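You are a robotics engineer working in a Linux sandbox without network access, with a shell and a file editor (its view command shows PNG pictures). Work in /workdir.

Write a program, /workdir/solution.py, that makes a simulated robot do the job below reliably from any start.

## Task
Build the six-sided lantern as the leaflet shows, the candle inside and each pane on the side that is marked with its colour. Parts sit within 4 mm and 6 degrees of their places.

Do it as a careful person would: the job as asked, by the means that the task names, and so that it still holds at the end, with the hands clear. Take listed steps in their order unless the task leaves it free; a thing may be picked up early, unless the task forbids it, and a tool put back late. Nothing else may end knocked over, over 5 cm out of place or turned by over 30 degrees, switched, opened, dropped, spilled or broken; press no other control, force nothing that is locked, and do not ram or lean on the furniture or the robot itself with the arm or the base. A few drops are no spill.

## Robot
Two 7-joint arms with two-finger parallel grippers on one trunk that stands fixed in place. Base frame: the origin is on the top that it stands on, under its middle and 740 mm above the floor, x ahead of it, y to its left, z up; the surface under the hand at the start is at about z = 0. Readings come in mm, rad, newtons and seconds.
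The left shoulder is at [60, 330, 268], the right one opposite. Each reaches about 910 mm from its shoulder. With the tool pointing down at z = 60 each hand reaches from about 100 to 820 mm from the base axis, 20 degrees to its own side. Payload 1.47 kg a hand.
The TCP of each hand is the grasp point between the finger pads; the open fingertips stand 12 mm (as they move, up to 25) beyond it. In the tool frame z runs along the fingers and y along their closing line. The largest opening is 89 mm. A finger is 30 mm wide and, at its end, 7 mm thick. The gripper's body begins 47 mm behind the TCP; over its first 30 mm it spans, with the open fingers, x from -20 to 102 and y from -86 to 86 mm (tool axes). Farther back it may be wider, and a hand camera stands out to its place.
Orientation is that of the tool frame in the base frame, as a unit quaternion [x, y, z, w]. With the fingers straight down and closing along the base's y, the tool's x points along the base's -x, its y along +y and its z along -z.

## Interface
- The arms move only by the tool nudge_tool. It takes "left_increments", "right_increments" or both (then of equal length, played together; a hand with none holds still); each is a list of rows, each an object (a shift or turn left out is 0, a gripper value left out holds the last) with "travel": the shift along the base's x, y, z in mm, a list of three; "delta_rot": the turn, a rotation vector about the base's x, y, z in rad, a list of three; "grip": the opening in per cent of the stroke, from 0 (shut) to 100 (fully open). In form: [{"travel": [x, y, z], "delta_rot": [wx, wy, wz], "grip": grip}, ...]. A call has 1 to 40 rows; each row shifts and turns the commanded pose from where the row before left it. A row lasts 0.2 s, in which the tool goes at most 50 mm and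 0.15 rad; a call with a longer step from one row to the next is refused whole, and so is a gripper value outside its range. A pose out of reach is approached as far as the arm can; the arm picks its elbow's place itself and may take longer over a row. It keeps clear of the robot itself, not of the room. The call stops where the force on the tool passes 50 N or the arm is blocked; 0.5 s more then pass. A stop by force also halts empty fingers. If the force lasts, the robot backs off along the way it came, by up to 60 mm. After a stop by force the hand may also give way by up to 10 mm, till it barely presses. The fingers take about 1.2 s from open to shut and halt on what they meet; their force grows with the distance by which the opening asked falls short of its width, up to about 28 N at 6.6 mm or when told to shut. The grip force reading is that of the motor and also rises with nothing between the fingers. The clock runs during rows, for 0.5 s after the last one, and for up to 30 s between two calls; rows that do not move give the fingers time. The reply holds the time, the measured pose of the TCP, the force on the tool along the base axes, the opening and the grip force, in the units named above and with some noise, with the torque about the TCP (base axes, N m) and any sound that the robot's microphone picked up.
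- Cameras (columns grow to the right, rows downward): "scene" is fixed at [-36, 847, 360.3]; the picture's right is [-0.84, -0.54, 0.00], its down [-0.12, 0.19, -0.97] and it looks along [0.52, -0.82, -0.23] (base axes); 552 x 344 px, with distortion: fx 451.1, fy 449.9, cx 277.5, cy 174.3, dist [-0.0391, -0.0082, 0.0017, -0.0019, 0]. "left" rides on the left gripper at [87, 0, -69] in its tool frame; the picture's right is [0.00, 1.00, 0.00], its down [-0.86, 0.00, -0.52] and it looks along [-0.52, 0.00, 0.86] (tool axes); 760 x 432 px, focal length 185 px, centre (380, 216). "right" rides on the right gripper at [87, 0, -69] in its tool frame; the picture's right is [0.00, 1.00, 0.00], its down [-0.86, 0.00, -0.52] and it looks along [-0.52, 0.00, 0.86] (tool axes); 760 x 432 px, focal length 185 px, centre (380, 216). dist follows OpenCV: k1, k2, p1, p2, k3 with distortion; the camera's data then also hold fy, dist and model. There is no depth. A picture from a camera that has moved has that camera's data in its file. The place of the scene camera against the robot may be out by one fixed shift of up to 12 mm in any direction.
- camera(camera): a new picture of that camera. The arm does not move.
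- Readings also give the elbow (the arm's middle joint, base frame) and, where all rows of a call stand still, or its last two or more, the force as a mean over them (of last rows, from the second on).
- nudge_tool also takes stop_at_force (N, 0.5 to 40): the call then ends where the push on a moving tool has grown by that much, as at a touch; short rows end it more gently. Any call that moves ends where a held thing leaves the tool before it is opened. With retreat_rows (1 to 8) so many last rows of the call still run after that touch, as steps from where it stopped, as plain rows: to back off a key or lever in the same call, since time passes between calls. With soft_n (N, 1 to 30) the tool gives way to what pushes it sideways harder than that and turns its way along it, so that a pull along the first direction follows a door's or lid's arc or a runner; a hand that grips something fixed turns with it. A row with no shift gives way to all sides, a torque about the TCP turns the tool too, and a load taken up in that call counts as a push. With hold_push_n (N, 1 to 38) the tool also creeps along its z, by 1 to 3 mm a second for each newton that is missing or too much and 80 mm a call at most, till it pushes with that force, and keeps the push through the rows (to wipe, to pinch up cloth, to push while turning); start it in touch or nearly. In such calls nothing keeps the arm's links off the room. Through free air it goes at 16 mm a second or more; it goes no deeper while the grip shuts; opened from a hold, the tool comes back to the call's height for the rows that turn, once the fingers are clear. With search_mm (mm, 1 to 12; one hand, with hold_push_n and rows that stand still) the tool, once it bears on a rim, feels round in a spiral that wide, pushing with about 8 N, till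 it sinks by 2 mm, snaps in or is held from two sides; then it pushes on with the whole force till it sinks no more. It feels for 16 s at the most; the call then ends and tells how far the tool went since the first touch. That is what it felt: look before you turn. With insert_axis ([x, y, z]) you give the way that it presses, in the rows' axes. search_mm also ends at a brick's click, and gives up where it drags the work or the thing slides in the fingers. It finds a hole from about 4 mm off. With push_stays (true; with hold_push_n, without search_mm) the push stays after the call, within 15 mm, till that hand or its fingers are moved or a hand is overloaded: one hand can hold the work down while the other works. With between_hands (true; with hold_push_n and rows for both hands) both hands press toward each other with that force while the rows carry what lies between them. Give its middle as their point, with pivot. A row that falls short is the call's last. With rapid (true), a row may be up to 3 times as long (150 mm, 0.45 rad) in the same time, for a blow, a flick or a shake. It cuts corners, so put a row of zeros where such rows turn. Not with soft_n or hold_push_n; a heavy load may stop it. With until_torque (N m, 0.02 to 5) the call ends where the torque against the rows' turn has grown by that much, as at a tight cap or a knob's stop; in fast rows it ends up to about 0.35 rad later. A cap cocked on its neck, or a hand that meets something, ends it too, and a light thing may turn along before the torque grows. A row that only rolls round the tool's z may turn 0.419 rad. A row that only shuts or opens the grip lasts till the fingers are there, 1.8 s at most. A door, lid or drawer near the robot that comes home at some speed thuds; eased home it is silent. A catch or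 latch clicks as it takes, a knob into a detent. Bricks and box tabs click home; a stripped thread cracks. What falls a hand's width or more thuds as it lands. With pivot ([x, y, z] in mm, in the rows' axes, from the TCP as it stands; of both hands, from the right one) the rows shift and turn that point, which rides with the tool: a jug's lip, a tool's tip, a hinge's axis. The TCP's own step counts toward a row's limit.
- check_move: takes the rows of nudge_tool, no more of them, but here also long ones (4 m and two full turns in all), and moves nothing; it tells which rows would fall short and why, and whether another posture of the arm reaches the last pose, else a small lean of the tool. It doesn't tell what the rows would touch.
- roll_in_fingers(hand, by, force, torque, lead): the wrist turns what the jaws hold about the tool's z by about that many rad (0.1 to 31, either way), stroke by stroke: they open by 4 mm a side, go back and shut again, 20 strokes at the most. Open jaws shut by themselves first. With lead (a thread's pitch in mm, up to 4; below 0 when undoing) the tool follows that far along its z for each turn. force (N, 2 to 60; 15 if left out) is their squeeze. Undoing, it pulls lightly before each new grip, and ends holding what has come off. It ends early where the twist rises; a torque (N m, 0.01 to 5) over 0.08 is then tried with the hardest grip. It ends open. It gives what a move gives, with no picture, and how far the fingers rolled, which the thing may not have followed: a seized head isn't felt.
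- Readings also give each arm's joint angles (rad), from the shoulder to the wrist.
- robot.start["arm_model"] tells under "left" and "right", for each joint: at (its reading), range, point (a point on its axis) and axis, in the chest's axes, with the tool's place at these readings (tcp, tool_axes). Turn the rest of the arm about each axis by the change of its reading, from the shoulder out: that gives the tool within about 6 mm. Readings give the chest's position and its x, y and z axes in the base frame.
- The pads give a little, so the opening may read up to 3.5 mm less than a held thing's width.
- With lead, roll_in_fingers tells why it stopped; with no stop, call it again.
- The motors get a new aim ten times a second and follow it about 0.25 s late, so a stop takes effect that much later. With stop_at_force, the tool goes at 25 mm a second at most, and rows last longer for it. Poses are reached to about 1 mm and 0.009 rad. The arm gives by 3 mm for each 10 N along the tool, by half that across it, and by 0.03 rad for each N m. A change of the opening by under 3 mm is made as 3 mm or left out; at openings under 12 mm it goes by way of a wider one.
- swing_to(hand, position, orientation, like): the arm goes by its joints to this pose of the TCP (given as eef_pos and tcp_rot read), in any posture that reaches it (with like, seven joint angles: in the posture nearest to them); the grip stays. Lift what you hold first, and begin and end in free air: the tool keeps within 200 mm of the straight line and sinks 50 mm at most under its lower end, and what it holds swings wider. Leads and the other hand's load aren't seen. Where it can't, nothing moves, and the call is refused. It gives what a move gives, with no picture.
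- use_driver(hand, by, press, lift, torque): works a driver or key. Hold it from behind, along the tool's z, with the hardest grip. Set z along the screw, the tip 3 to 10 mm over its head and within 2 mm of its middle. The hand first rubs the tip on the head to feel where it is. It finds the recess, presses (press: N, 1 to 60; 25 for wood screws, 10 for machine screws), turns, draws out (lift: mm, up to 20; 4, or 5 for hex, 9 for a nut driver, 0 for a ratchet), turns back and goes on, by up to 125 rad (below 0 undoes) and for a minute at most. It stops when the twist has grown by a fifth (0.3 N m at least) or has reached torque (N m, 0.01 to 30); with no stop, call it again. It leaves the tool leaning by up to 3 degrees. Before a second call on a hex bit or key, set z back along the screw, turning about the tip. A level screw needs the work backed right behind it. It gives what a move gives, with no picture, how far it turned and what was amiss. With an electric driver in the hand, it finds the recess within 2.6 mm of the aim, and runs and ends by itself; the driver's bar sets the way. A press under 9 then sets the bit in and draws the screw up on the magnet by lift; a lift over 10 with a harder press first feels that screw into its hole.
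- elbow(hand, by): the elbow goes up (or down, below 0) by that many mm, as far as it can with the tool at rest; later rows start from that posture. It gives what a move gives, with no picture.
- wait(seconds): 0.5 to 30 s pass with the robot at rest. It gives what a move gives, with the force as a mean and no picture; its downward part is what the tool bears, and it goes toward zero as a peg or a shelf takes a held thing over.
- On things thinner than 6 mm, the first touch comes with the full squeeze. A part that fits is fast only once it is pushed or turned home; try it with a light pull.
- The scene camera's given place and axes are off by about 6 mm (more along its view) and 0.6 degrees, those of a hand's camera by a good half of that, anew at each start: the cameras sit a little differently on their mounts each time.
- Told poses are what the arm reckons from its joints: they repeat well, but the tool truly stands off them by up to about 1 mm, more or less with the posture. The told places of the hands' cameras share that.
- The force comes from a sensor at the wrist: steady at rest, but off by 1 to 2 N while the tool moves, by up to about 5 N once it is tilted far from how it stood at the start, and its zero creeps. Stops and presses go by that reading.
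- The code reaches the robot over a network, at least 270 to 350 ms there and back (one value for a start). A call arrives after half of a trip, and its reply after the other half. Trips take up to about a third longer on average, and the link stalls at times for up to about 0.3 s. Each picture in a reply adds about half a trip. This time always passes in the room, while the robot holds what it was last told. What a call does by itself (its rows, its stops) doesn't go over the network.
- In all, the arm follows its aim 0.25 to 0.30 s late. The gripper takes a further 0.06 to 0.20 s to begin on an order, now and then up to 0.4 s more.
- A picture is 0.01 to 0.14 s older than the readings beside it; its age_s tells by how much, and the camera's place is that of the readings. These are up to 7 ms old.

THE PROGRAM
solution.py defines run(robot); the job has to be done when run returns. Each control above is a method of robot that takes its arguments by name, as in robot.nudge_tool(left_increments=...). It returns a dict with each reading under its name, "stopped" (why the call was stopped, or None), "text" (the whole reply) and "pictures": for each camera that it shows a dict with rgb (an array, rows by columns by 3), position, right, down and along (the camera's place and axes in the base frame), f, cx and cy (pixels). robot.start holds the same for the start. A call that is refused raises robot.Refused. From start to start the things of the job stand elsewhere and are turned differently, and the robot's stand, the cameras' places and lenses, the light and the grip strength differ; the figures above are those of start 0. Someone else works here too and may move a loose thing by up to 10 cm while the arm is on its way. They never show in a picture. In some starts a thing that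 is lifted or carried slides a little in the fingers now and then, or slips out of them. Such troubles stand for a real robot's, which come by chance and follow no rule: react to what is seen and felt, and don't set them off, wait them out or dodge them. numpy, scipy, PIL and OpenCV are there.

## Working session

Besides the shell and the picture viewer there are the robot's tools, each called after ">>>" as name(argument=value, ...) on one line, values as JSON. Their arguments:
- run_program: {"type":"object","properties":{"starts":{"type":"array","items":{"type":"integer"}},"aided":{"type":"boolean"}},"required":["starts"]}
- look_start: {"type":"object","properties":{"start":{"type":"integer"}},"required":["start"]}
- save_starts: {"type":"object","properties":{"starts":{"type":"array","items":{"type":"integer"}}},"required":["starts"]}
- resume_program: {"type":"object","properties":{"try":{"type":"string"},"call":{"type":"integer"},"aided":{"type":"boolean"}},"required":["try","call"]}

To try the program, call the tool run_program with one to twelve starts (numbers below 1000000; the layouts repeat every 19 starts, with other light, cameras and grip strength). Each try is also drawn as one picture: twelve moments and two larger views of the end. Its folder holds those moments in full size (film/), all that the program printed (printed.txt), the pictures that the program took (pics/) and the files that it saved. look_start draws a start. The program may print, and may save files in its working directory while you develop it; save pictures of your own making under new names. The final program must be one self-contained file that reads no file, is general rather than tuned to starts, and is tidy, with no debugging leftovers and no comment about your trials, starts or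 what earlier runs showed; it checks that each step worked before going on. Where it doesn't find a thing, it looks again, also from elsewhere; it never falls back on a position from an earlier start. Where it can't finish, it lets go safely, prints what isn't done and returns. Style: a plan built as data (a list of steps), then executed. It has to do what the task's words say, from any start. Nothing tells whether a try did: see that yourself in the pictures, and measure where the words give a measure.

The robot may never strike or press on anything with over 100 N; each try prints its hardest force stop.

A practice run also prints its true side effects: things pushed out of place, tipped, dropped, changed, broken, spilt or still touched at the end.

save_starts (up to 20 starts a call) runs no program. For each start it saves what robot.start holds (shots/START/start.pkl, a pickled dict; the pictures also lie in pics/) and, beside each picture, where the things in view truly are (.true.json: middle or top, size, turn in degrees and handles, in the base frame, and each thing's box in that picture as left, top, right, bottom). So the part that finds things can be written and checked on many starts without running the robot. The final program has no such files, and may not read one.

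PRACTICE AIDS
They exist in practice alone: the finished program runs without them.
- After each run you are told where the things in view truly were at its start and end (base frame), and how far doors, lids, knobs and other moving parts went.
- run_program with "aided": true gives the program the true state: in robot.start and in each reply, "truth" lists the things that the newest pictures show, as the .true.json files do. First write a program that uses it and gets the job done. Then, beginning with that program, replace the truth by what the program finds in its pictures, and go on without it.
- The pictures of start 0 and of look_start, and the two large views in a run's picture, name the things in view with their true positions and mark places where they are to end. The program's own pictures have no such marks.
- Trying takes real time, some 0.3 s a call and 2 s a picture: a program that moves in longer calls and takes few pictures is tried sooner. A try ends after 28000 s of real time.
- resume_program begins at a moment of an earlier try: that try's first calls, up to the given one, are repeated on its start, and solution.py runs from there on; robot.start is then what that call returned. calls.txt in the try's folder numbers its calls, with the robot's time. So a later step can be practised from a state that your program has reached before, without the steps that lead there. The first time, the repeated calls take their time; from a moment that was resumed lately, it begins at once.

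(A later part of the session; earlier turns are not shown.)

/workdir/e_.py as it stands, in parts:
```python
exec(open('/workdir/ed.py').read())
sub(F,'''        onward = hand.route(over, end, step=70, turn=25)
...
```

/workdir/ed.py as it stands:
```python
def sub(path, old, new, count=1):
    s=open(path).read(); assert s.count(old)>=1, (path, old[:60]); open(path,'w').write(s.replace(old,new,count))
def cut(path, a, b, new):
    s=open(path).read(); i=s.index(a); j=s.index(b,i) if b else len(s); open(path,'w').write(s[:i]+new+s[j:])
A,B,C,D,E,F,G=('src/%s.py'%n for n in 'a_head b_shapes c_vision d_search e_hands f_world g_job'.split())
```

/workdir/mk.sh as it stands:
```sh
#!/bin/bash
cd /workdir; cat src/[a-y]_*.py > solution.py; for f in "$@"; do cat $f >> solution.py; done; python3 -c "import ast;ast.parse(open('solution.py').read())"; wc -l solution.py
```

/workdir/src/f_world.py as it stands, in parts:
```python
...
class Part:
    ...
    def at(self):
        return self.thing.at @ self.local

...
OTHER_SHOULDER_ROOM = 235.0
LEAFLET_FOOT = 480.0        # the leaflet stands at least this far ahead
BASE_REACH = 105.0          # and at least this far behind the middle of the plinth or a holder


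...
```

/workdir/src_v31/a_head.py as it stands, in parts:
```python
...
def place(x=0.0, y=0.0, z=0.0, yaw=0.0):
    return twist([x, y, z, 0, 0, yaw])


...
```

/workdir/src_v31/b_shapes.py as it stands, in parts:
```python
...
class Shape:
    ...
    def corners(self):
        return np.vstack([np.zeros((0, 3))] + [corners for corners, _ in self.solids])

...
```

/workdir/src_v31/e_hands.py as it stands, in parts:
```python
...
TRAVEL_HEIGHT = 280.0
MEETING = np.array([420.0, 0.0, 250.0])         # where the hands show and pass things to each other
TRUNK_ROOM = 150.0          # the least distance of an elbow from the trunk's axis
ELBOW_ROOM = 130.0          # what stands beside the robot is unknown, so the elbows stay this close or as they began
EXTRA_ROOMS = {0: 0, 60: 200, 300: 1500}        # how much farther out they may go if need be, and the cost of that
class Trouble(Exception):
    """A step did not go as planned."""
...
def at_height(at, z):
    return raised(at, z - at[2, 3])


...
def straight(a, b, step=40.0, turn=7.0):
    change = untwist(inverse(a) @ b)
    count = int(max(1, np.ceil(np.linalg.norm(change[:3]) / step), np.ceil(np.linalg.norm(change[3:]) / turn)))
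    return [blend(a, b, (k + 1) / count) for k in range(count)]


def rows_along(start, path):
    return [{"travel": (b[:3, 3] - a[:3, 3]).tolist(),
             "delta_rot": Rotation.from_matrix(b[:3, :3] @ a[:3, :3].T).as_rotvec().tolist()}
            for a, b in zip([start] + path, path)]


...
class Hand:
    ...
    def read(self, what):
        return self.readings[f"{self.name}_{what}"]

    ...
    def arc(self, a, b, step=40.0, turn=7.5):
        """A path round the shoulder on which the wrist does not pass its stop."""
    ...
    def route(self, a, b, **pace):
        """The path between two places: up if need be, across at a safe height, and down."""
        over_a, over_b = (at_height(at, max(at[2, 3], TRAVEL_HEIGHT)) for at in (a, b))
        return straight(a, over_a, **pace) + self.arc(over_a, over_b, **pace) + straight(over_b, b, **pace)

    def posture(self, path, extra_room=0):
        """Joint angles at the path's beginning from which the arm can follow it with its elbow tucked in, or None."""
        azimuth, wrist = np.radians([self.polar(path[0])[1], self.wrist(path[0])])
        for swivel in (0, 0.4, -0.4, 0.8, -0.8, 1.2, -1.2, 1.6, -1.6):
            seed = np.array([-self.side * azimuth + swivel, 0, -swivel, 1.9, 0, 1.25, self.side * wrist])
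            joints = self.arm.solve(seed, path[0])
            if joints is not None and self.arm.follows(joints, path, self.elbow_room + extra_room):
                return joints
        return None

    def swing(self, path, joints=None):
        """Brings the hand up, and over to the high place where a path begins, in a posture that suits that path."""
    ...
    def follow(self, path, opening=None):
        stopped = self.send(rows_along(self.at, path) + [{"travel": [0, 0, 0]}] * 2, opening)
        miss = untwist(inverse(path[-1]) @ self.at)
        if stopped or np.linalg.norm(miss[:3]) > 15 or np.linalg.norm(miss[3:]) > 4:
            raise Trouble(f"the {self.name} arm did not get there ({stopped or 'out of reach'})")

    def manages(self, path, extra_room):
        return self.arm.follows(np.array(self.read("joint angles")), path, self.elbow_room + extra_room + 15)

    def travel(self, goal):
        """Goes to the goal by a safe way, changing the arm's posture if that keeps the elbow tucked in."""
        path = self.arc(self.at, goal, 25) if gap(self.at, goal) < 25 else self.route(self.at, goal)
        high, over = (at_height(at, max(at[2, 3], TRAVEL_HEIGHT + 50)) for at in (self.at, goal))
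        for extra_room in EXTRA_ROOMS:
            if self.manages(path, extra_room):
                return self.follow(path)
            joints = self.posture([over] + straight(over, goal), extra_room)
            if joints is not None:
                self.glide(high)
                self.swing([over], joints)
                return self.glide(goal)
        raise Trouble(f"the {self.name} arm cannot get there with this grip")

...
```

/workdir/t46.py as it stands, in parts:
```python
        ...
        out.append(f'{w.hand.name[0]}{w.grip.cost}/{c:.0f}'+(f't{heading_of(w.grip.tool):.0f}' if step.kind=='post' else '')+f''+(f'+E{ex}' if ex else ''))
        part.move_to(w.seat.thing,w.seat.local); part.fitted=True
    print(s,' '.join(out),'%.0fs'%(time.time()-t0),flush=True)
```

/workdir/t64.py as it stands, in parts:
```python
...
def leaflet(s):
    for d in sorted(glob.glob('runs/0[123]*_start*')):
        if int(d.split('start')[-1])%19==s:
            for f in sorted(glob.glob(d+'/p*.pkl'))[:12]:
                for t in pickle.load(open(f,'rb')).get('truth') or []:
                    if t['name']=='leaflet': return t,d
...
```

```bash
cd /workdir; cat > /tmp/e5.py <<'EOF'
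exec(open('/workdir/ed.py').read())
sub(F,'''LEAFLET_FOOT = 480.0        # the leaflet stands at least this far ahead
BASE_REACH = 105.0          # and at least this far behind the middle of the plinth or a holder
''','''BASE_REACH = 105.0          # the leaflet stands at least this far behind the middle of the plinth or a holder
''')
sub(E,'''TRUNK_ROOM = 150.0 ''','''LEAFLET_FOOT = 480.0        # the leaflet stands at least this far ahead, and leans back from there
TRUNK_ROOM = 150.0 ''')
sub(E,'''def rows_along(''','''def through(corners, **pace):
    return [at for a, b in zip(corners, corners[1:]) for at in straight(a, b, **pace)]


def drawn_back(at):
    return place(min(0.0, LEAFLET_FOOT - at[0, 3])) @ at


def way_out(at, height):
    """The corners of a path from a place up to that height, and back till what the hand holds is clear of the leaflet."""
    over = at_height(at, max(at[2, 3], height))
    return [at, over, drawn_back(over)]


def rows_along(''')
sub(E,"The corners of a path from a place up to that height, and back till what the hand holds is clear of the leaflet.","The corners of a path from a place up to that height, and back till the hand's load is clear of the leaflet.")
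cut(E,'''        """The path between two places: up if need be''','''    def posture(''','''        """The path between two places: up if need be, across at a safe height and short of the leaflet, and down."""
        up, down = way_out(a, TRAVEL_HEIGHT), way_out(b, TRAVEL_HEIGHT)[::-1]
        across = [drawn_back(at) for at in self.arc(up[-1], down[0], **pace)]
        return through(up, **pace) + across + through(down, **pace)

''')
cut(E,'''        high, over = (at_height(at, max(at[2, 3], TRAVEL_HEIGHT + 50))''','''        raise Trouble(f"the {self.name} arm cannot get there''','''        up, down = way_out(self.at, TRAVEL_HEIGHT + 50), way_out(goal, TRAVEL_HEIGHT + 50)[::-1]
        for extra_room in EXTRA_ROOMS:
            if self.manages(path, extra_room):
                return self.follow(path)
            joints = self.posture(through(down), extra_room)
            if joints is not None:
                self.follow(through(up, step=25))
                self.swing(down, joints)
                return self.follow(through(down, step=25))
''')
sub(E,"joints = self.posture(through(down), extra_room)","joints = self.posture(down[:1] + through(down), extra_room)")
EOF
python3 /tmp/e5.py; ./mk.sh; awk 'length>120{print FILENAME": "FNR": "length}' src/*.py; python3 /tmp/unused.py; python3 t64.py | cut -c1-110 | tail -20; sed -i "s/        part.move_to(w.seat.thing/        MX=max(globals().get('MX',0),len(w.path)); part.move_to(w.seat.thing/; \$a print('most rows',MX)" t46.py; (OMP_NUM_THREADS=1 python3 t46.py 0 1 2 3 4 5 6 7 8 9 > /tmp/p1 2>&1 & OMP_NUM_THREADS=1 python3 t46.py 10 11 12 13 14 15 16 17 18 > /tmp/p2 2>&1 & wait); diff <(cat /tmp/o1 /tmp/o2 | sed 's/ [0-9]*s$//') <(cat /tmp/p1 /tmp/p2 | sed 's/ [0-9]*s$//')
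```

```text
1979 solution.py
once: ['run']
likely_places {'layer'}
attrs never read set()
False
start 82 as it happened: 66 mm
0 leaflet [666.0, -8.0] -90.0 roof [539. 352.] clear 100, moved 10 cm: 37
1 leaflet [597.0, -19.0] -90.0 roof [427. 453.] clear 123, moved 10 cm: 92
2 leaflet [629.0, 100.0] -90.0 roof [476. 462.] clear 102, moved 10 cm: 43
3 leaflet [658.0, -32.0] -91.0 roof [457. 353.] clear 99, moved 10 cm: 84
4 leaflet [662.0, -6.0] -91.0 roof [450. 224.] clear 143, moved 10 cm: 83
5 leaflet [609.0, 45.0] -93.0 roof [451. 418.] clear 116, moved 10 cm: 58
6 leaflet [644.0, -83.0] -81.0 roof [567. 306.] clear 66, moved 10 cm: 17
7 leaflet [653.0, -119.0] -90.0 roof [508. 258.] clear 94, moved 10 cm: 53
8 leaflet [579.0, 100.0] -90.0 roof [428. 441.] clear 86, moved 10 cm: 44
9 leaflet [654.0, 9.0] -91.0 roof [457. 312.] clear 122, moved 10 cm: 64
10 leaflet [625.0, -124.0] -90.0 roof [415. 375.] clear 111, moved 10 cm: 96
11 leaflet [580.0, -199.0] -95.0 roof [535. 220.] clear 106, moved 10 cm: 45
12 leaflet [579.0, -77.0] -99.0 roof [593. 288.] clear 75, moved 10 cm: 21
13 leaflet [589.0, -16.0] -87.0 roof [448. 380.] clear 65, moved 10 cm: 50
14 leaflet [582.0, -48.0] -88.0 roof [532. 325.] clear 62, moved 10 cm: 22
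15 leaflet [657.0, -35.0] -88.0 roof [520. 326.] clear 101, moved 10 cm: 38
16 leaflet [629.0, -50.0] -90.0 roof [506. 301.] clear 92, moved 10 cm: 41
17 leaflet [626.0, -17.0] -88.0 roof [493. 341.] clear 81, moved 10 cm: 35
18 leaflet [662.0, -41.0] -90.0 roof [582. 303.] clear 68, moved 10 cm: 25
10a11
> most rows 24
19a21
> most rows 24
```

```bash
cd /workdir && ./mk.sh && wc -l solution.py && python3 -c "import ast;ast.parse(open('solution.py').read())" && ls && ls runs | tail -5
```

```text
1979 solution.py
1979 solution.py
calib0.py
candles.txt
chk.py
dev.py
drop.py
e1.py
e10.py
e11.py
e2.py
e3.py
e4.py
e5.py
e6.py
e7.py
e8.py
e9.py
e_.py
ed.py
exp.py
exp_pane.py
exp_tips.py
held.pkl
inject.py
layouts.png
layouts.py
lib.py
loose.py
m_left.png
m_right.png
m_scene.png
meas.py
measure.py
mk.sh
mkexp.py
mkheld.py
mkset.py
o1.txt
o2.txt
only1.py
pics
proto.py
proto_full.py
pv.py
rect.py
replay.py
runs
set23.pkl
shots
sol_v30.py
sol_v31.py
solution.py
spy.py
src
src_v22
src_v23
src_v24
src_v25
src_v26
src_v27
src_v28
src_v29
src_v30
src_v31
start0
strays.pkl
strayset.pkl
t1.py
t10.py
t11.py
t12.py
t13.py
t14.py
t15.py
t16.py
t17.py
t18.py
t2.py
t20.py
t21.py
t22.py
t23.py
t24.py
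t25.py
t26.py
t27.py
t28.py
t3.py
t30.py
t31.py
t32.py
t33.py
t34.py
t35.py
t36.py
t37.py
t38.py
t39.py
t4.py
t40.py
t41.py
t42.py
t43.py
t44.py
t45.py
t46.py
t47.py
t48.py
t49.py
t5.py
t50.py
t6.py
t60.py
t61.py
t62.py
t63.py
t64.py
t7.py
t8.py
t9.py
trace.py
v.png
v2.png
040_start81
040_start82
040_start83
040_start85
040_start89
```

>>> run_program(starts=[82])

```text
start 82: the program ran to its end; ended at 1342 s after 644 calls; force stops 0; side effects: none; picture: runs/041_start82/film.png
truly, at the start (base frame, mm): lantern plinth middle [409.0, -71.0, 11.0], turned 174.0 degrees; lantern post middle [284.0, 264.0, 70.0], turned -82.0 degrees; lantern post middle [292.0, 210.0, 70.0], turned -82.0 degrees; lantern post middle [301.0, 156.0, 70.0], turned -82.0 degrees; lantern post middle [344.0, 273.0, 70.0], turned -82.0 degrees; lantern post middle [352.0, 219.0, 70.0], turned -82.0 degrees; lantern post middle [360.0, 164.0, 70.0], turned -82.0 degrees; orange pane middle [265.0, -212.0, 62.0], turned -113.0 degrees; green pane middle [316.0, -233.0, 62.0], turned -113.0 degrees; blue pane middle [232.0, -289.0, 62.0], turned -113.0 degrees; orange pane middle [333.0, -332.0, 62.0], turned -113.0 degrees; green pane middle [363.0, -254.0, 62.0], turned -113.0 degrees; blue pane middle [283.0, -311.0, 62.0], turned -113.0 degrees; flameless votive middle [118.0, 237.0, 34.0], turned 164.0 degrees; lantern roof middle [567.0, 307.0, 51.0], turned -74.0 degrees; pane holder middle [297.0, -271.0, 12.0], turned -113.0 degrees
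truly, at the end (base frame, mm): lantern plinth middle [409.0, -71.0, 11.0], turned 174.0 degrees; lantern post middle [349.0, -65.0, 70.0], turned 174.0 degrees; lantern post middle [373.0, -120.0, 70.0], turned -126.0 degrees; lantern post middle [384.0, -16.0, 70.0], turned 114.0 degrees; lantern post middle [433.0, -126.0, 70.0], turned -67.0 degrees; lantern post middle [468.0, -78.0, 70.0], turned -7.0 degrees; orange pane middle [361.0, -92.0, 76.0], turned -65.0 degrees; green pane middle [403.0, -123.0, 76.0], turned 174.0 degrees; blue pane middle [450.0, -102.0, 76.0], turned -127.0 degrees; blue pane middle [366.0, -41.0, 76.0], turned -125.0 degrees; lantern roof middle [409.0, -72.0, 173.0], turned -126.0 degrees; pane holder middle [297.0, -271.0, 12.0], turned -113.0 degrees; post holder middle [322.0, 214.0, 11.0], turned -81.0 degrees; leaflet middle [644.0, -83.0, 133.0], turned -81.0 degrees
candle: the left arm did not get there (out of reach)
post: the left arm did not get there (stopped in row 6 (left hand): the held thing left the tool; the commanded pose is now the measured one)
post: the left arm did not get there (stopped in row 8 (left hand): the held thing left the tool; the commanded pose is now the measured one)
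post: the right arm did not get there (stopped in row 13 (right hand): the held thing left the tool; the commanded pose is now the measured one)
roof: stopped in row 5 (left hand): the held thing left the tool; the commanded pose is now the measured one
The lantern is built.
```

```bash
cd /workdir && cp solution.py sol_v32.py && cp -r src src_v32 && sed -n 1,420p solution.py
```

```text
"""Builds the six-sided lantern: candle, six posts, six panes, roof.

Every part is found with the hand cameras by fitting its known shape to the pictures. Lengths are in mm, angles
in degrees, and a place is a 4 x 4 matrix in the base frame.
"""
from collections import namedtuple
from contextlib import suppress
from dataclasses import dataclass
from functools import cache, cached_property, partial
from itertools import chain, islice, permutations, product

import cv2
import numpy as np
from scipy.ndimage import gaussian_filter, gaussian_filter1d
from scipy.spatial import ConvexHull, cKDTree
from scipy.spatial.transform import Rotation


# ---------------------------------------------------------------- places

def place(x=0.0, y=0.0, z=0.0, yaw=0.0):
    return twist([x, y, z, 0, 0, yaw])


def twist(step):
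    """The place given by a shift and a rotation vector."""
    return frame(Rotation.from_rotvec(np.array(step[3:], float), degrees=True).as_matrix(), step[:3])


def frame(axes, origin):
    out = np.eye(4)
    out[:3, :3], out[:3, 3] = axes, origin
    return out


def untwist(at):
    return np.r_[at[:3, 3], Rotation.from_matrix(at[:3, :3]).as_rotvec(degrees=True)]


def inverse(at):
    return frame(at[:3, :3].T, -at[:3, :3].T @ at[:3, 3])


def apply(at, points):
    return np.asarray(points, float) @ at[:3, :3].T + at[:3, 3]


def yaw_of(at):
    return np.degrees(np.arctan2(at[1, 0], at[0, 0]))


def lean_of(at):
    return np.degrees(np.arccos(min(1.0, abs(at[2, 2]))))


def wrap(angle, period=360):
    return (angle + period / 2) % period - period / 2


def gap(a, b):
    """Level distance between two places."""
    return np.linalg.norm(a[:2, 3] - b[:2, 3])


def unit(vector):
    return vector / (np.linalg.norm(vector) + 1e-9)


def ring(radius, z, corners=24):
    turn = np.arange(corners) * 2 * np.pi / corners
    return np.column_stack([radius * np.cos(turn), radius * np.sin(turn), np.full(corners, float(z))])


def oblong(x0, x1, half_y, z):
    return np.array([[x0, -half_y, z], [x1, -half_y, z], [x1, half_y, z], [x0, half_y, z]], float)


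def block(x, y, z):
    return np.array([[a, b, c] for a in x for b in y for c in z], float)


# ---------------------------------------------------------------- the kit

class Shape:
    """A rigid thing in its own frame: sharp edges, round rods, clear slabs, convex solids and patches of colour."""

    def __init__(self):
        self.edges = np.zeros((0, 2, 3))
        self.rods, self.slabs, self.solids, self.patches = [], [], [], []

    def line(self, a, b, spacing=4.0):
        a, b = np.array(a, float), np.array(b, float)
        length = np.linalg.norm(b - a)
        count = max(1, round(length / spacing))
        points = a + (b - a) * ((np.arange(count) + 1) / (count + 1))[:, None]
        self.edges = np.vstack([self.edges, np.stack([points, np.tile((b - a) / length, (count, 1))], 1)])
        return self

    def loop(self, corners, spacing=4.0):
        for a, b in zip(corners, np.roll(corners, -1, 0)):
            self.line(a, b, spacing)
        return self

    def rod(self, radius, low, high):
        self.rods.append((np.eye(4), radius, low, high))
        return self

    def slab(self, middle, half):
        self.slabs.append((middle, np.array(half)))
        return self.solid(apply(middle, block(*[(-h, h) for h in half])))

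    def solid(self, *corners):
        corners = np.vstack(corners)
        self.solids.append((corners, np.unique(ConvexHull(corners).equations.round(5), axis=0)))
        return self

    def patch(self, colour, points, weight=1.0):
        self.patches.append((colour, np.array(points, float), weight))
        return self

    def add(self, other, at):
        moved = np.stack([apply(at, other.edges[:, 0]), other.edges[:, 1] @ at[:3, :3].T], 1)
        self.edges = np.vstack([self.edges, moved])
        self.rods += [(at @ rod[0], *rod[1:]) for rod in other.rods]
        self.slabs += [(at @ middle, half) for middle, half in other.slabs]
        self.solids += [(apply(at, corners), faces @ inverse(at)) for corners, faces in other.solids]
        self.patches += [(colour, apply(at, points), weight) for colour, points, weight in other.patches]
        return self

    @property
    def corners(self):
        return np.vstack([np.zeros((0, 3))] + [corners for corners, _ in self.solids])

    def clearance(self, points):
        """About how far each point is from the solids; below 0 inside them."""
        return np.min([(points @ faces[:, :3].T + faces[:, 3]).max(-1) for _, faces in self.solids], 0)

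    @cached_property
    def filling(self):
        """Points all through the solids."""
        low, high = self.corners.min(0), self.corners.max(0)
        points = block(*(np.linspace(a, b, 3 + int((b - a) / 8)) for a, b in zip(low, high)))
        return points[self.clearance(points) < 0.5]

    def outline(self, eye):
        """Points and directions of all the edges, with the outlines of rods and slabs as seen from the eye."""
        found = [self.edges]
        for at, radius, low, high in self.rods:
            x, y, _ = apply(inverse(at), eye)
            if np.hypot(x, y) > 1.5 * radius:
                for side in (-1, 1):
                    turn = np.arctan2(y, x) + side * np.arccos(radius / np.hypot(x, y))
                    spot = radius * np.cos(turn), radius * np.sin(turn)
                    found.append(Shape().line(*apply(at, [(*spot, low), (*spot, high)])).edges)
        for at, half in self.slabs:
            for corner, axis in product(block(*[(-h, h) for h in half]), range(3)):
                facing = np.delete(np.sign(corner) * apply(inverse(at), eye) > half, axis)
                if corner[axis] < 0 and facing.sum() == 1:
                    found.append(Shape().line(*apply(at, [corner, corner + 2 * half * np.eye(3)[axis]])).edges)
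        found = np.vstack(found)
        return found[:, 0], found[:, 1]


DECK = 22.0                 # top of the plinth and of the post holder
POST_CIRCLE = 60.2
POST_LENGTH, TENON = 124.0, 14.0
PANE_WIDTH, PANE_HEIGHT = 51.0, 108.0
SLOT_FLOOR = 8.0            # where posts and panes stand in their holders
CANDLE_HEIGHT, RECESS_FLOOR = 48.5, 8.0
ROOF_SKIRT = 10.0
POST_TOP = DECK + POST_LENGTH - TENON

MARK = block([61.8], [-12, -4, 4, 12], [DECK])
PANE_FACE = block([-18, -6, 6, 18], [0], [55, 70, 85, 100])
POST_MIDDLE = ring(1.5, POST_LENGTH, 9)
NOTCHES = [apply(place(yaw=yaw), block([5, 5.8, 6.5], [-1, 0, 1], [POST_LENGTH])) for yaw in (120, -120, 60, -60)]
SOCKETS = [place(yaw=60 * k) @ place(POST_CIRCLE, 0, DECK - TENON) for k in range(6)]
SIDES = [place(yaw=60 * k + 30) @ place(POST_CIRCLE * np.cos(np.pi / 6), 0, DECK, 90) for k in range(6)]
POST_SLOTS = [place(x, y, SLOT_FLOOR) for y in (30, -30) for x in (55, 0, -55)]
PANE_SLOTS = [place(x, y, SLOT_FLOOR) for x in (-42, 42) for y in (-55, 0, 55)]


def plinth_shape():
    shape = Shape().loop(ring(80.35, DECK, 6)).loop(ring(19.75, DECK, 36))
    shape.solid(ring(80.35, DECK, 6), ring(82, 0, 6))
    for k in range(6):
        corner, side = place(yaw=60 * k), place(yaw=60 * k + 30)
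        shape.loop(apply(corner, oblong(53.4, 67.0, 5.3, DECK)), 3)
        shape.loop(apply(side, oblong(56.7, 66.85, 17.15, DECK)), 3)
        shape.patch("mark", apply(side, MARK))
        shape.patch("warm", apply(corner, [(30, 0, DECK), (45, 0, DECK), (40, 23, DECK), (72, 0, DECK)]))
        shape.patch("table", apply(side, block([82], [-30, -10, 10, 30], [0])))
    return shape


def plain_post_shape():
    shape = Shape().rod(8.9, TENON, POST_LENGTH - 2)
    shape.solid(ring(9, TENON, 12), ring(9, POST_LENGTH - 2, 12), ring(7, POST_LENGTH, 12))
    return shape.patch("brass", block([0], [0], [45, 70, 95, 120]), 0.5)


def standing_post_shape():
    return plain_post_shape().loop(ring(9, POST_LENGTH - 1.8))


def round_post_shape():
    """A post of which it is not known how it is turned about its axis."""
    shape = plain_post_shape().rod(4.5, 0, TENON).solid(ring(4.5, 0, 12), ring(4.5, TENON, 12))
    return shape.loop(ring(4.5, 0, 12)).loop(ring(8.9, TENON, 16)).loop(ring(9, POST_LENGTH - 1.8, 16))


def post_shape():
    """A post from close by, with its tenon and its two grooves."""
    shape = plain_post_shape().loop(oblong(-5.3, 5.3, 4.0, 0), 1.5).solid(block([-5.3, 5.3], [-4, 4], [0, TENON]))
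    for radius, z in ((8.9, TENON), (9, POST_LENGTH - 2), (7, POST_LENGTH)):
        rim = ring(radius, z)
        for k in sorted(set(range(24)) - {7, 8, 15, 16}):
            shape.line(rim[k], rim[(k + 1) % 24])
    for groove in (place(yaw=120), place(yaw=-120)):
        shape.line(*apply(groove, block([4.15], [-2.25, 2.25], [POST_LENGTH])), 1.5)
        for y in (-2.25, 2.25):
            shape.line(*apply(groove, block([8.7], [y], [TENON, POST_LENGTH - 2])))
            shape.line(*apply(groove, block([4.15, 6.6], [y], [POST_LENGTH])), 1.2)
    return shape


def loose_pane_shape():
    """A pane with play in its slot: it hides what is behind it, but its edges tell nothing."""
    half = PANE_WIDTH / 2
    shape = Shape().solid(block([-half, half], [-2, 2], [0, 16]), block([-half, half], [-5, 5], [PANE_HEIGHT]))
    return shape.patch("glass", block([-18, 18], [0], [55, 95]))


def holder_shape(half_x, half_y, top, slots, slot_x, slot_y):
    shape = Shape().loop(oblong(-half_x, half_x, half_y, top), 3).loop(oblong(-half_x, half_x, half_y, 0), 5)
    for slot in slots:
        shape.loop(apply(slot, oblong(-slot_x, slot_x, slot_y, top - SLOT_FLOOR)), 3)
    shape.solid(block([-half_x, half_x], [-half_y, half_y], [0, top]))
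    for colour, grow, z in (("wood", -7, top), ("table", 9, 0)):
        rim = Shape().loop(oblong(-half_x - grow, half_x + grow, half_y + grow, z), 20)
        shape.patch(colour, rim.edges[:, 0])
    return shape


def candle_shape():
    shape = Shape().rod(19, 2, CANDLE_HEIGHT).loop(ring(19, CANDLE_HEIGHT, 36)).loop(ring(18.7, 0.5, 36))
    shape.solid(ring(18.7, 0), ring(19, CANDLE_HEIGHT)).solid(ring(4, CANDLE_HEIGHT, 6), ring(4, 68, 6))
    return shape.patch("cream", ring(13, CANDLE_HEIGHT, 12)).patch("table", ring(30, CANDLE_HEIGHT, 12))


def roof_shape():
    shape = Shape().loop(ring(76, 14, 6), 3).rod(8, 70, 88)
    shape.solid(ring(76, 0, 6), ring(76, 14, 6), ring(42, 32, 6))
    shape.solid(ring(34, 32, 12), ring(34, 45, 12), ring(24, 60, 12), ring(8, 68, 12))
    shape.solid(ring(8, 68, 12), ring(10, 92, 12), ring(3, 102, 12))
    for k in range(6):
        shape.patch("brass", apply(place(yaw=60 * k), [(66, 0, 18), (50, 29, 18), (45, 0, 30), (15, 0, 64)]))
        shape.patch("table", apply(place(yaw=60 * k + 30), block([76], [-28, 0, 28], [0])))
    return shape


POST, CANDLE, ROOF = post_shape(), candle_shape(), roof_shape()
PANE = Shape().slab(place(z=PANE_HEIGHT / 2), [PANE_WIDTH / 2, 2, PANE_HEIGHT / 2])
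POST_HOLDER = holder_shape(80, 50, DECK, POST_SLOTS, 6.8, 5.3)
PANE_HOLDER = holder_shape(80, 75, 24, PANE_SLOTS, 27, 3.2)


def finger_length(opening):
    """How far the fingertips stand beyond the TCP."""
    return np.sqrt(55 ** 2 - (opening / 2 - 8) ** 2) - 29.5


def gripper_shape(opening):
    """The hand in its tool frame."""
    shape = Shape().solid(block([-38, 38], [-52, 52], [-150, -47]))
    inner, tip = opening / 2 + 1.5, finger_length(opening)
    for side in (-1, 1):
        shape.solid(block([-16, 16], [side * inner, side * (inner + 8)], [tip]),
                    block([-17, 17], [side * inner, side * (inner + 17)], [tip - 42]))
        shape.solid(block([-18, 18], [side * (inner + 3), side * (inner + 20)], [tip - 40]),
                    block([-18, 18], [side * 10, side * (inner / 2 + 62)], [-60]))
    return shape


# ---------------------------------------------------------------- seeing

CAMERA_IN_TOOL = frame(Rotation.from_euler("y", -31.1, degrees=True).as_matrix() @ place(yaw=90)[:3, :3], [87, 0, -69])

# A shape's place, the share of its edge points in sight that lie on edges in the pictures, and how many are in sight.
Fit = namedtuple("Fit", "at share count")


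class View:
    """A picture of a hand camera. The mount is that camera's offset from its told place."""

    def __init__(self, picture, mount, opening):
        self.rgb = np.asarray(picture["rgb"], np.uint8)
        self.focal = picture["f"]
        self.centre = np.array([picture["cx"], picture["cy"]]) - 0.5
        axes = Rotation.from_matrix(np.column_stack([picture[k] for k in ("right", "down", "along")])).as_matrix()
        self.told = frame(axes, picture["position"])
        self.tool = self.told @ inverse(CAMERA_IN_TOOL)
        self.mount = mount
        self.gripper = Shape().add(gripper_shape(opening), self.tool)

    @property
    def camera(self):
        return self.told @ self.mount

    @cached_property
    def tones(self):
        return Tones(self)

    def pixels(self, points):
        seen = apply(inverse(self.camera), points)
        return self.focal * seen[..., :2] / np.maximum(seen[..., 2:], 1.0) + self.centre

    def sample(self, pixels, image=None):
        columns, rows = np.moveaxis(np.float32(pixels), -1, 0)
        return np.float32(cv2.remap(self.rgb if image is None else image, columns, rows, cv2.INTER_LINEAR))

    def inside(self, pixels, border=4):
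        return ((pixels > border) & (pixels < np.array(self.rgb.shape[1::-1]) - 1 - border)).all(-1)

    def hidden(self, points, shape, margin):
        """Which points lie behind the shape's solids, grown by the margin."""
        eye = self.camera[:3, 3]
        out = np.zeros(len(points), bool)
        for _, faces in shape.solids:
            start = points @ faces[:, :3].T + faces[:, 3] - margin
            end = faces[:, :3] @ eye + faces[:, 3] - margin
            crossing = start / np.where(start == end, 1e-9, start - end)
            enter = np.where((start > 0) & (end <= 0), crossing, 0).max(1)
            leave = np.where((start <= 0) & (end > 0), crossing, 1).min(1)
            out |= (enter < leave) & ~((start > 0) & (end > 0)).any(1)
        return out

    def shows(self, points, own, others):
        free = self.inside(self.pixels(points)) & ~self.hidden(points, self.gripper, 1.0)
        return free & ~self.hidden(points, own, -0.4) & ~self.hidden(points, others, 1.5)


class Probe:
    """The contrast across each visible edge point of a shape in one view, and how those points move with it."""
    STEP = 0.25

    def __init__(self, view, shape, at, others, reach):
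        points, directions = shape.outline(apply(inverse(at), view.camera[:3, 3]))
        shown = view.shows(apply(at, points), Shape().add(shape, at), others)
        points, directions = points[shown], directions[shown]
        to_camera = inverse(view.camera) @ at
        seen, along = apply(to_camera, points), directions @ to_camera[:3, :3].T
        plane = np.cross(seen, along)
        plane /= np.linalg.norm(plane[:, :2], axis=1, keepdims=True) + 1e-9
        slope = plane * view.focal / seen[:, 2:]
        own = slope @ to_camera[:3, :3]
        self.by_place = np.hstack([own, np.radians(np.cross(points, own))])
        self.by_mount = -np.hstack([slope, np.radians(np.cross(seen, slope))])
        self.offsets = np.arange(-reach - 1.5, reach + 1.6, self.STEP)
        self.contrast = np.zeros((len(points), len(self.offsets)))
        if len(points):
            rays = view.pixels(apply(at, points))[:, None] + self.offsets[:, None] * plane[:, None, :2]
            change = gaussian_filter1d(view.sample(rays), 0.5 / self.STEP, axis=1, order=1) / self.STEP
            self.contrast = np.linalg.norm(change, axis=2)

    def support(self, steps):
        """How well the edges would lie on contrast after each of these small steps of the shape."""
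        peaks = self.contrast - gaussian_filter1d(self.contrast, 2.0 / self.STEP, axis=1, mode="nearest")
        peaks = np.maximum(peaks, 0)
        peaks = gaussian_filter1d(peaks / (peaks + 4), 0.6 / self.STEP, axis=1)
        index = np.rint((steps @ self.by_place.T - self.offsets[0]) / self.STEP).astype(int)
        return peaks[np.arange(len(peaks)), np.clip(index, 0, len(self.offsets) - 1)].sum(1)

    def nearest(self, reach):
        """The offset in pixels of the picture's edge from each point, and whether there is such an edge."""
        before, here, after = self.contrast[:, :-2], self.contrast[:, 1:-1], self.contrast[:, 2:]
        offsets = self.offsets[1:-1]
        merit = np.sqrt(here) * np.exp(-0.5 * (offsets / reach) ** 2) * ((here > before) & (here >= after) & (here > 5))
        pick = np.arange(len(merit)), merit.argmax(1)
        bend = np.minimum(before[pick] - 2 * here[pick] + after[pick], -1e-6)
        offset = offsets[pick[1]] + self.STEP * np.clip((before[pick] - after[pick]) / (2 * bend), -1, 1)
        return offset, merit[pick] > 0


ON_TABLE = np.array([20, 20, 0, 0, 0, 20.0])


def snap(views, shape, starts, others, span, toll=0.0, start_toll=0.0):
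    """The place with the best edge support on grids round the starts, that far along and about each own axis."""
    shares = np.stack(np.meshgrid(*(np.linspace(-1, 1, 13) if s else [0.0] for s in span)), -1).reshape(-1, 6)
    support = np.array([sum(Probe(view, shape, at, others, 16).support(shares * span) for view in views)
                        - start_toll * k for k, at in enumerate(starts)]) - toll * np.sqrt(abs(shares)).sum(1)
    start, step = np.unravel_index(support.argmax(), support.shape)
    return starts[start] @ twist(shares[step] * span)


def fit(views, shape, at, others, freedom=ON_TABLE, mount_freedom=np.zeros(6), reaches=(2.5, 1.5, 1.0, 1.0)):
    """Moves the shape, and the camera's mount if that is given freedom, till its edges lie on those in the views."""
    freedom = np.r_[freedom, mount_freedom]
    free = freedom > 0
    prior, total = np.diag(1 / freedom[free] ** 2), np.zeros(free.sum())
    for reach in reaches:
        probes = [Probe(view, shape, at, others, 2 * reach) for view in views]
        offset, found = np.hstack([probe.nearest(reach) for probe in probes])
        slopes = np.vstack([np.hstack([probe.by_place, probe.by_mount]) for probe in probes])[:, free]
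        step = np.zeros(12)
        for _ in range(6):
            miss = offset - slopes @ step[free]
            weight = found / (1 + (miss / (0.4 * reach)) ** 2)
            information = (slopes.T * weight) @ slopes + prior
            step[free] = np.linalg.solve(information, (slopes.T * weight) @ offset - prior @ total)
        total += step[free]
        at = at @ twist(step[:6])
        for view in views:
            view.mount = view.mount @ twist(step[6:])
    return Fit(at, (found * (abs(miss) < 0.8)).sum() / max(1, len(miss)), len(miss))


def fit_in_turn(views, shape, at, others, freedom):
    """Fits a shape to the first view, and checks that in the others, which may show it a few mm away."""
```

View /workdir/runs/041_start82/film.png

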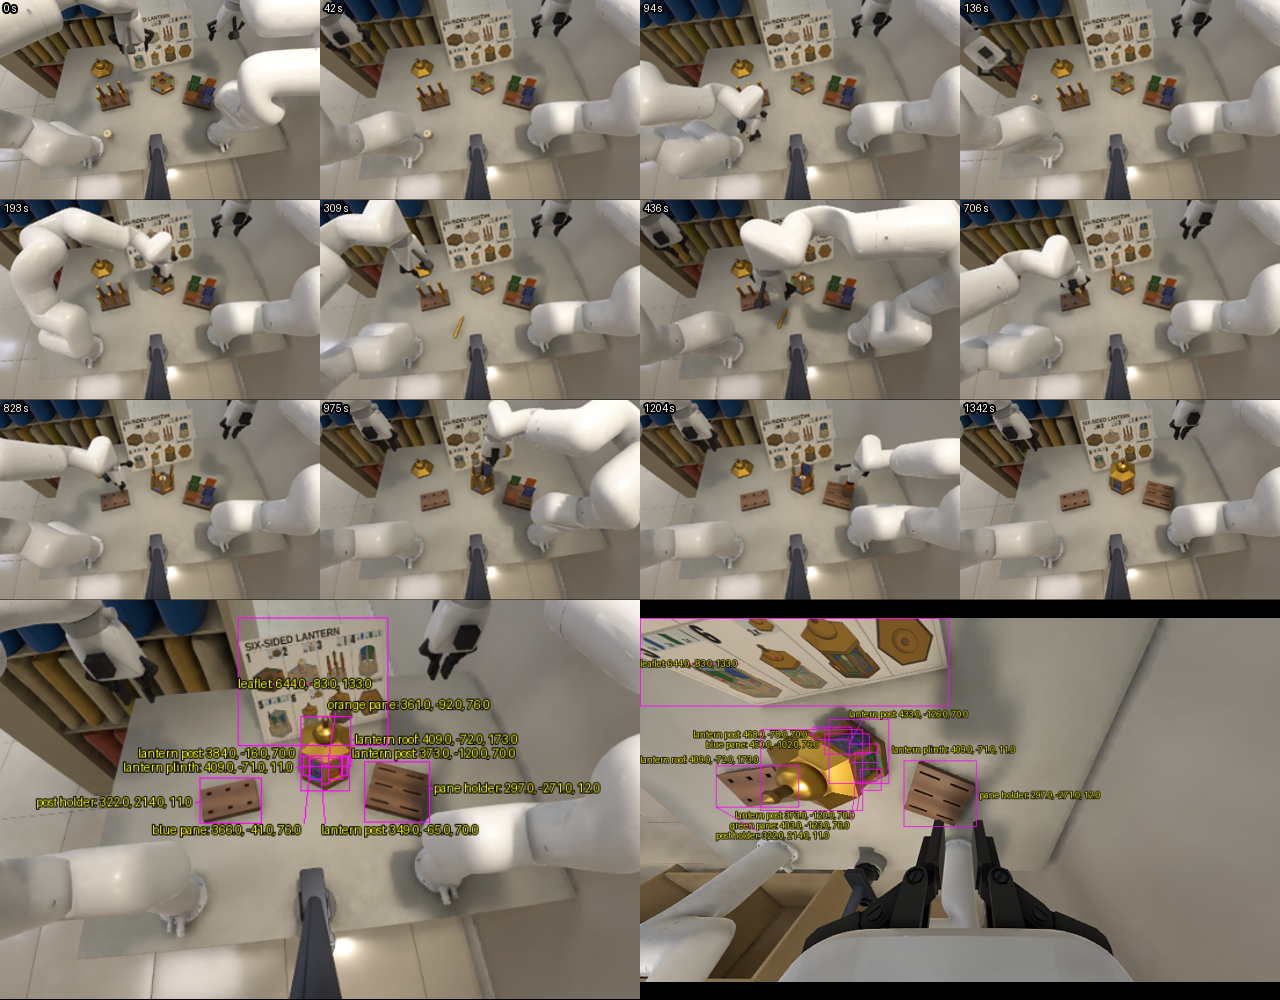

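```bash
cd /workdir && python3 t64.py; cat runs/041_start82/printed.txt; cat trace.py; cat chk.py; cat measure.py
```

```text
{'name': 'leaflet', 'centre': [644.0, -83.0, 133.0], 'size': [420.0, 193.0, 265.0], 'yaw': -81.0, 'tilt': 0, 'foot_top_z': [0.0, 265.0]}
start 82 as it happened: 66 mm
0 leaflet [666.0, -8.0] -90.0 roof [539. 352.] clear 100, moved 10 cm: 37
1 leaflet [597.0, -19.0] -90.0 roof [427. 453.] clear 123, moved 10 cm: 92
2 leaflet [629.0, 100.0] -90.0 roof [476. 462.] clear 102, moved 10 cm: 43
3 leaflet [658.0, -32.0] -91.0 roof [457. 353.] clear 99, moved 10 cm: 84
4 leaflet [662.0, -6.0] -91.0 roof [450. 224.] clear 143, moved 10 cm: 83
5 leaflet [609.0, 45.0] -93.0 roof [451. 418.] clear 116, moved 10 cm: 58
6 leaflet [644.0, -83.0] -81.0 roof [567. 306.] clear 66, moved 10 cm: 17
7 leaflet [653.0, -119.0] -90.0 roof [508. 258.] clear 94, moved 10 cm: 53
8 leaflet [579.0, 100.0] -90.0 roof [428. 441.] clear 86, moved 10 cm: 44
9 leaflet [654.0, 9.0] -91.0 roof [457. 312.] clear 122, moved 10 cm: 64
10 leaflet [625.0, -124.0] -90.0 roof [415. 375.] clear 111, moved 10 cm: 96
11 leaflet [580.0, -199.0] -95.0 roof [535. 220.] clear 106, moved 10 cm: 45
12 leaflet [579.0, -77.0] -99.0 roof [593. 288.] clear 75, moved 10 cm: 21
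13 leaflet [589.0, -16.0] -87.0 roof [448. 380.] clear 65, moved 10 cm: 50
14 leaflet [582.0, -48.0] -88.0 roof [532. 325.] clear 62, moved 10 cm: 22
15 leaflet [657.0, -35.0] -88.0 roof [520. 326.] clear 101, moved 10 cm: 38
16 leaflet [629.0, -50.0] -90.0 roof [506. 301.] clear 92, moved 10 cm: 41
17 leaflet [626.0, -17.0] -88.0 roof [493. 341.] clear 81, moved 10 cm: 35
18 leaflet [662.0, -41.0] -90.0 roof [582. 303.] clear 68, moved 10 cm: 25
candle: the left arm did not get there (out of reach)
post: the left arm did not get there (stopped in row 6 (left hand): the held thing left the tool; the commanded pose is now the measured one)
post: the left arm did not get there (stopped in row 8 (left hand): the held thing left the tool; the commanded pose is now the measured one)
post: the right arm did not get there (stopped in row 13 (right hand): the held thing left the tool; the commanded pose is now the measured one)
roof: stopped in row 5 (left hand): the held thing left the tool; the commanded pose is now the measured one
The lantern is built.
# where the hand was at each picture:  RUN START
exec(open('dev.py').read())
run,s=map(int,sys.argv[1:3]); out=[]
for f in sorted(glob.glob(f'runs/{run:03d}_start{s}/pics/*.json')):
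    if 'scene' in f: continue
    j=json.load(open(f)); j['rgb']=np.zeros((1,1,3)); t=View(j,np.eye(4),20).tool
    out.append('%s%s %.0f,%.0f,%.0f'%(os.path.basename(f)[:3],os.path.basename(f)[4],*t[:3,3])+('L' if lean_of(t)>70 else ''))
print(' | '.join(out[14:]))
# top views of the finished frame before the roof:  RUN START:X:Y ...
exec(open('dev.py').read())
from PIL import Image
run=int(sys.argv[1]); ims=[]
def load(f):
    j=json.load(open(f[:-4]+'.json')); j['rgb']=np.array(Image.open(f).convert('RGB'))
    return View(j,np.eye(4),20)
for a in sys.argv[2:]:
    s,x,y=map(int,a.split(':'))
    Fs=sorted(f for f in glob.glob(f'runs/{run:03d}_start{s}/pics/*.png') if 'scene' not in f)
    V=[load(f) for f in Fs[-16:]]
    d=np.array([np.hypot(*(v.tool[:2,3]-[x,y])) for v in V])
    k=len(V)-1
    while d[k]<160: k-=1        # roof being set
    far=k
    while d[k]>160: k-=1        # roof being fetched
    for v in (V[k],V[far+1]):
        m=cv2.resize(v.rgb[...,::-1],None,fx=2,fy=2,interpolation=cv2.INTER_CUBIC)
        m=crop(v,m,[[x,y,60]],2,(310,300)); cv2.putText(m,str(s),(3,20),0,0.7,(0,0,255),2); ims.append(m)
tile(ims,4)
# lines: start  plinth x y yaw ; P x y yaw ; O/G/B x y yaw ; R x y yaw
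import sys,numpy as np
w=lambda a,p=360:(a+p/2)%p-p/2
for line in sys.stdin:
    head,*items=[s.split() for s in line.strip().split(';')]
    s,x,y,yaw=map(int,head); worst=[0,0]
    for k,a,b,t in items:
        a,b,t=int(a),int(b),int(t)
        r,dirs,off,per={'P':(60.2,range(0,360,60),0,360),'O':(52.1,(30,210),90,180),'G':(52.1,(90,270),90,180),'B':(52.1,(150,330),90,180),'R':(0,(0,),0,60)}[k]
        d,q=min((np.hypot(a-x-r*np.cos(np.radians(yaw+q)),b-y-r*np.sin(np.radians(yaw+q))),q) for q in dirs)
        worst=[max(worst[0],d),max(worst[1],abs(w(t-yaw-q-off,per)))]
    print(s,len(items),'parts listed, worst %.1f mm %.0f deg'%tuple(worst))
```

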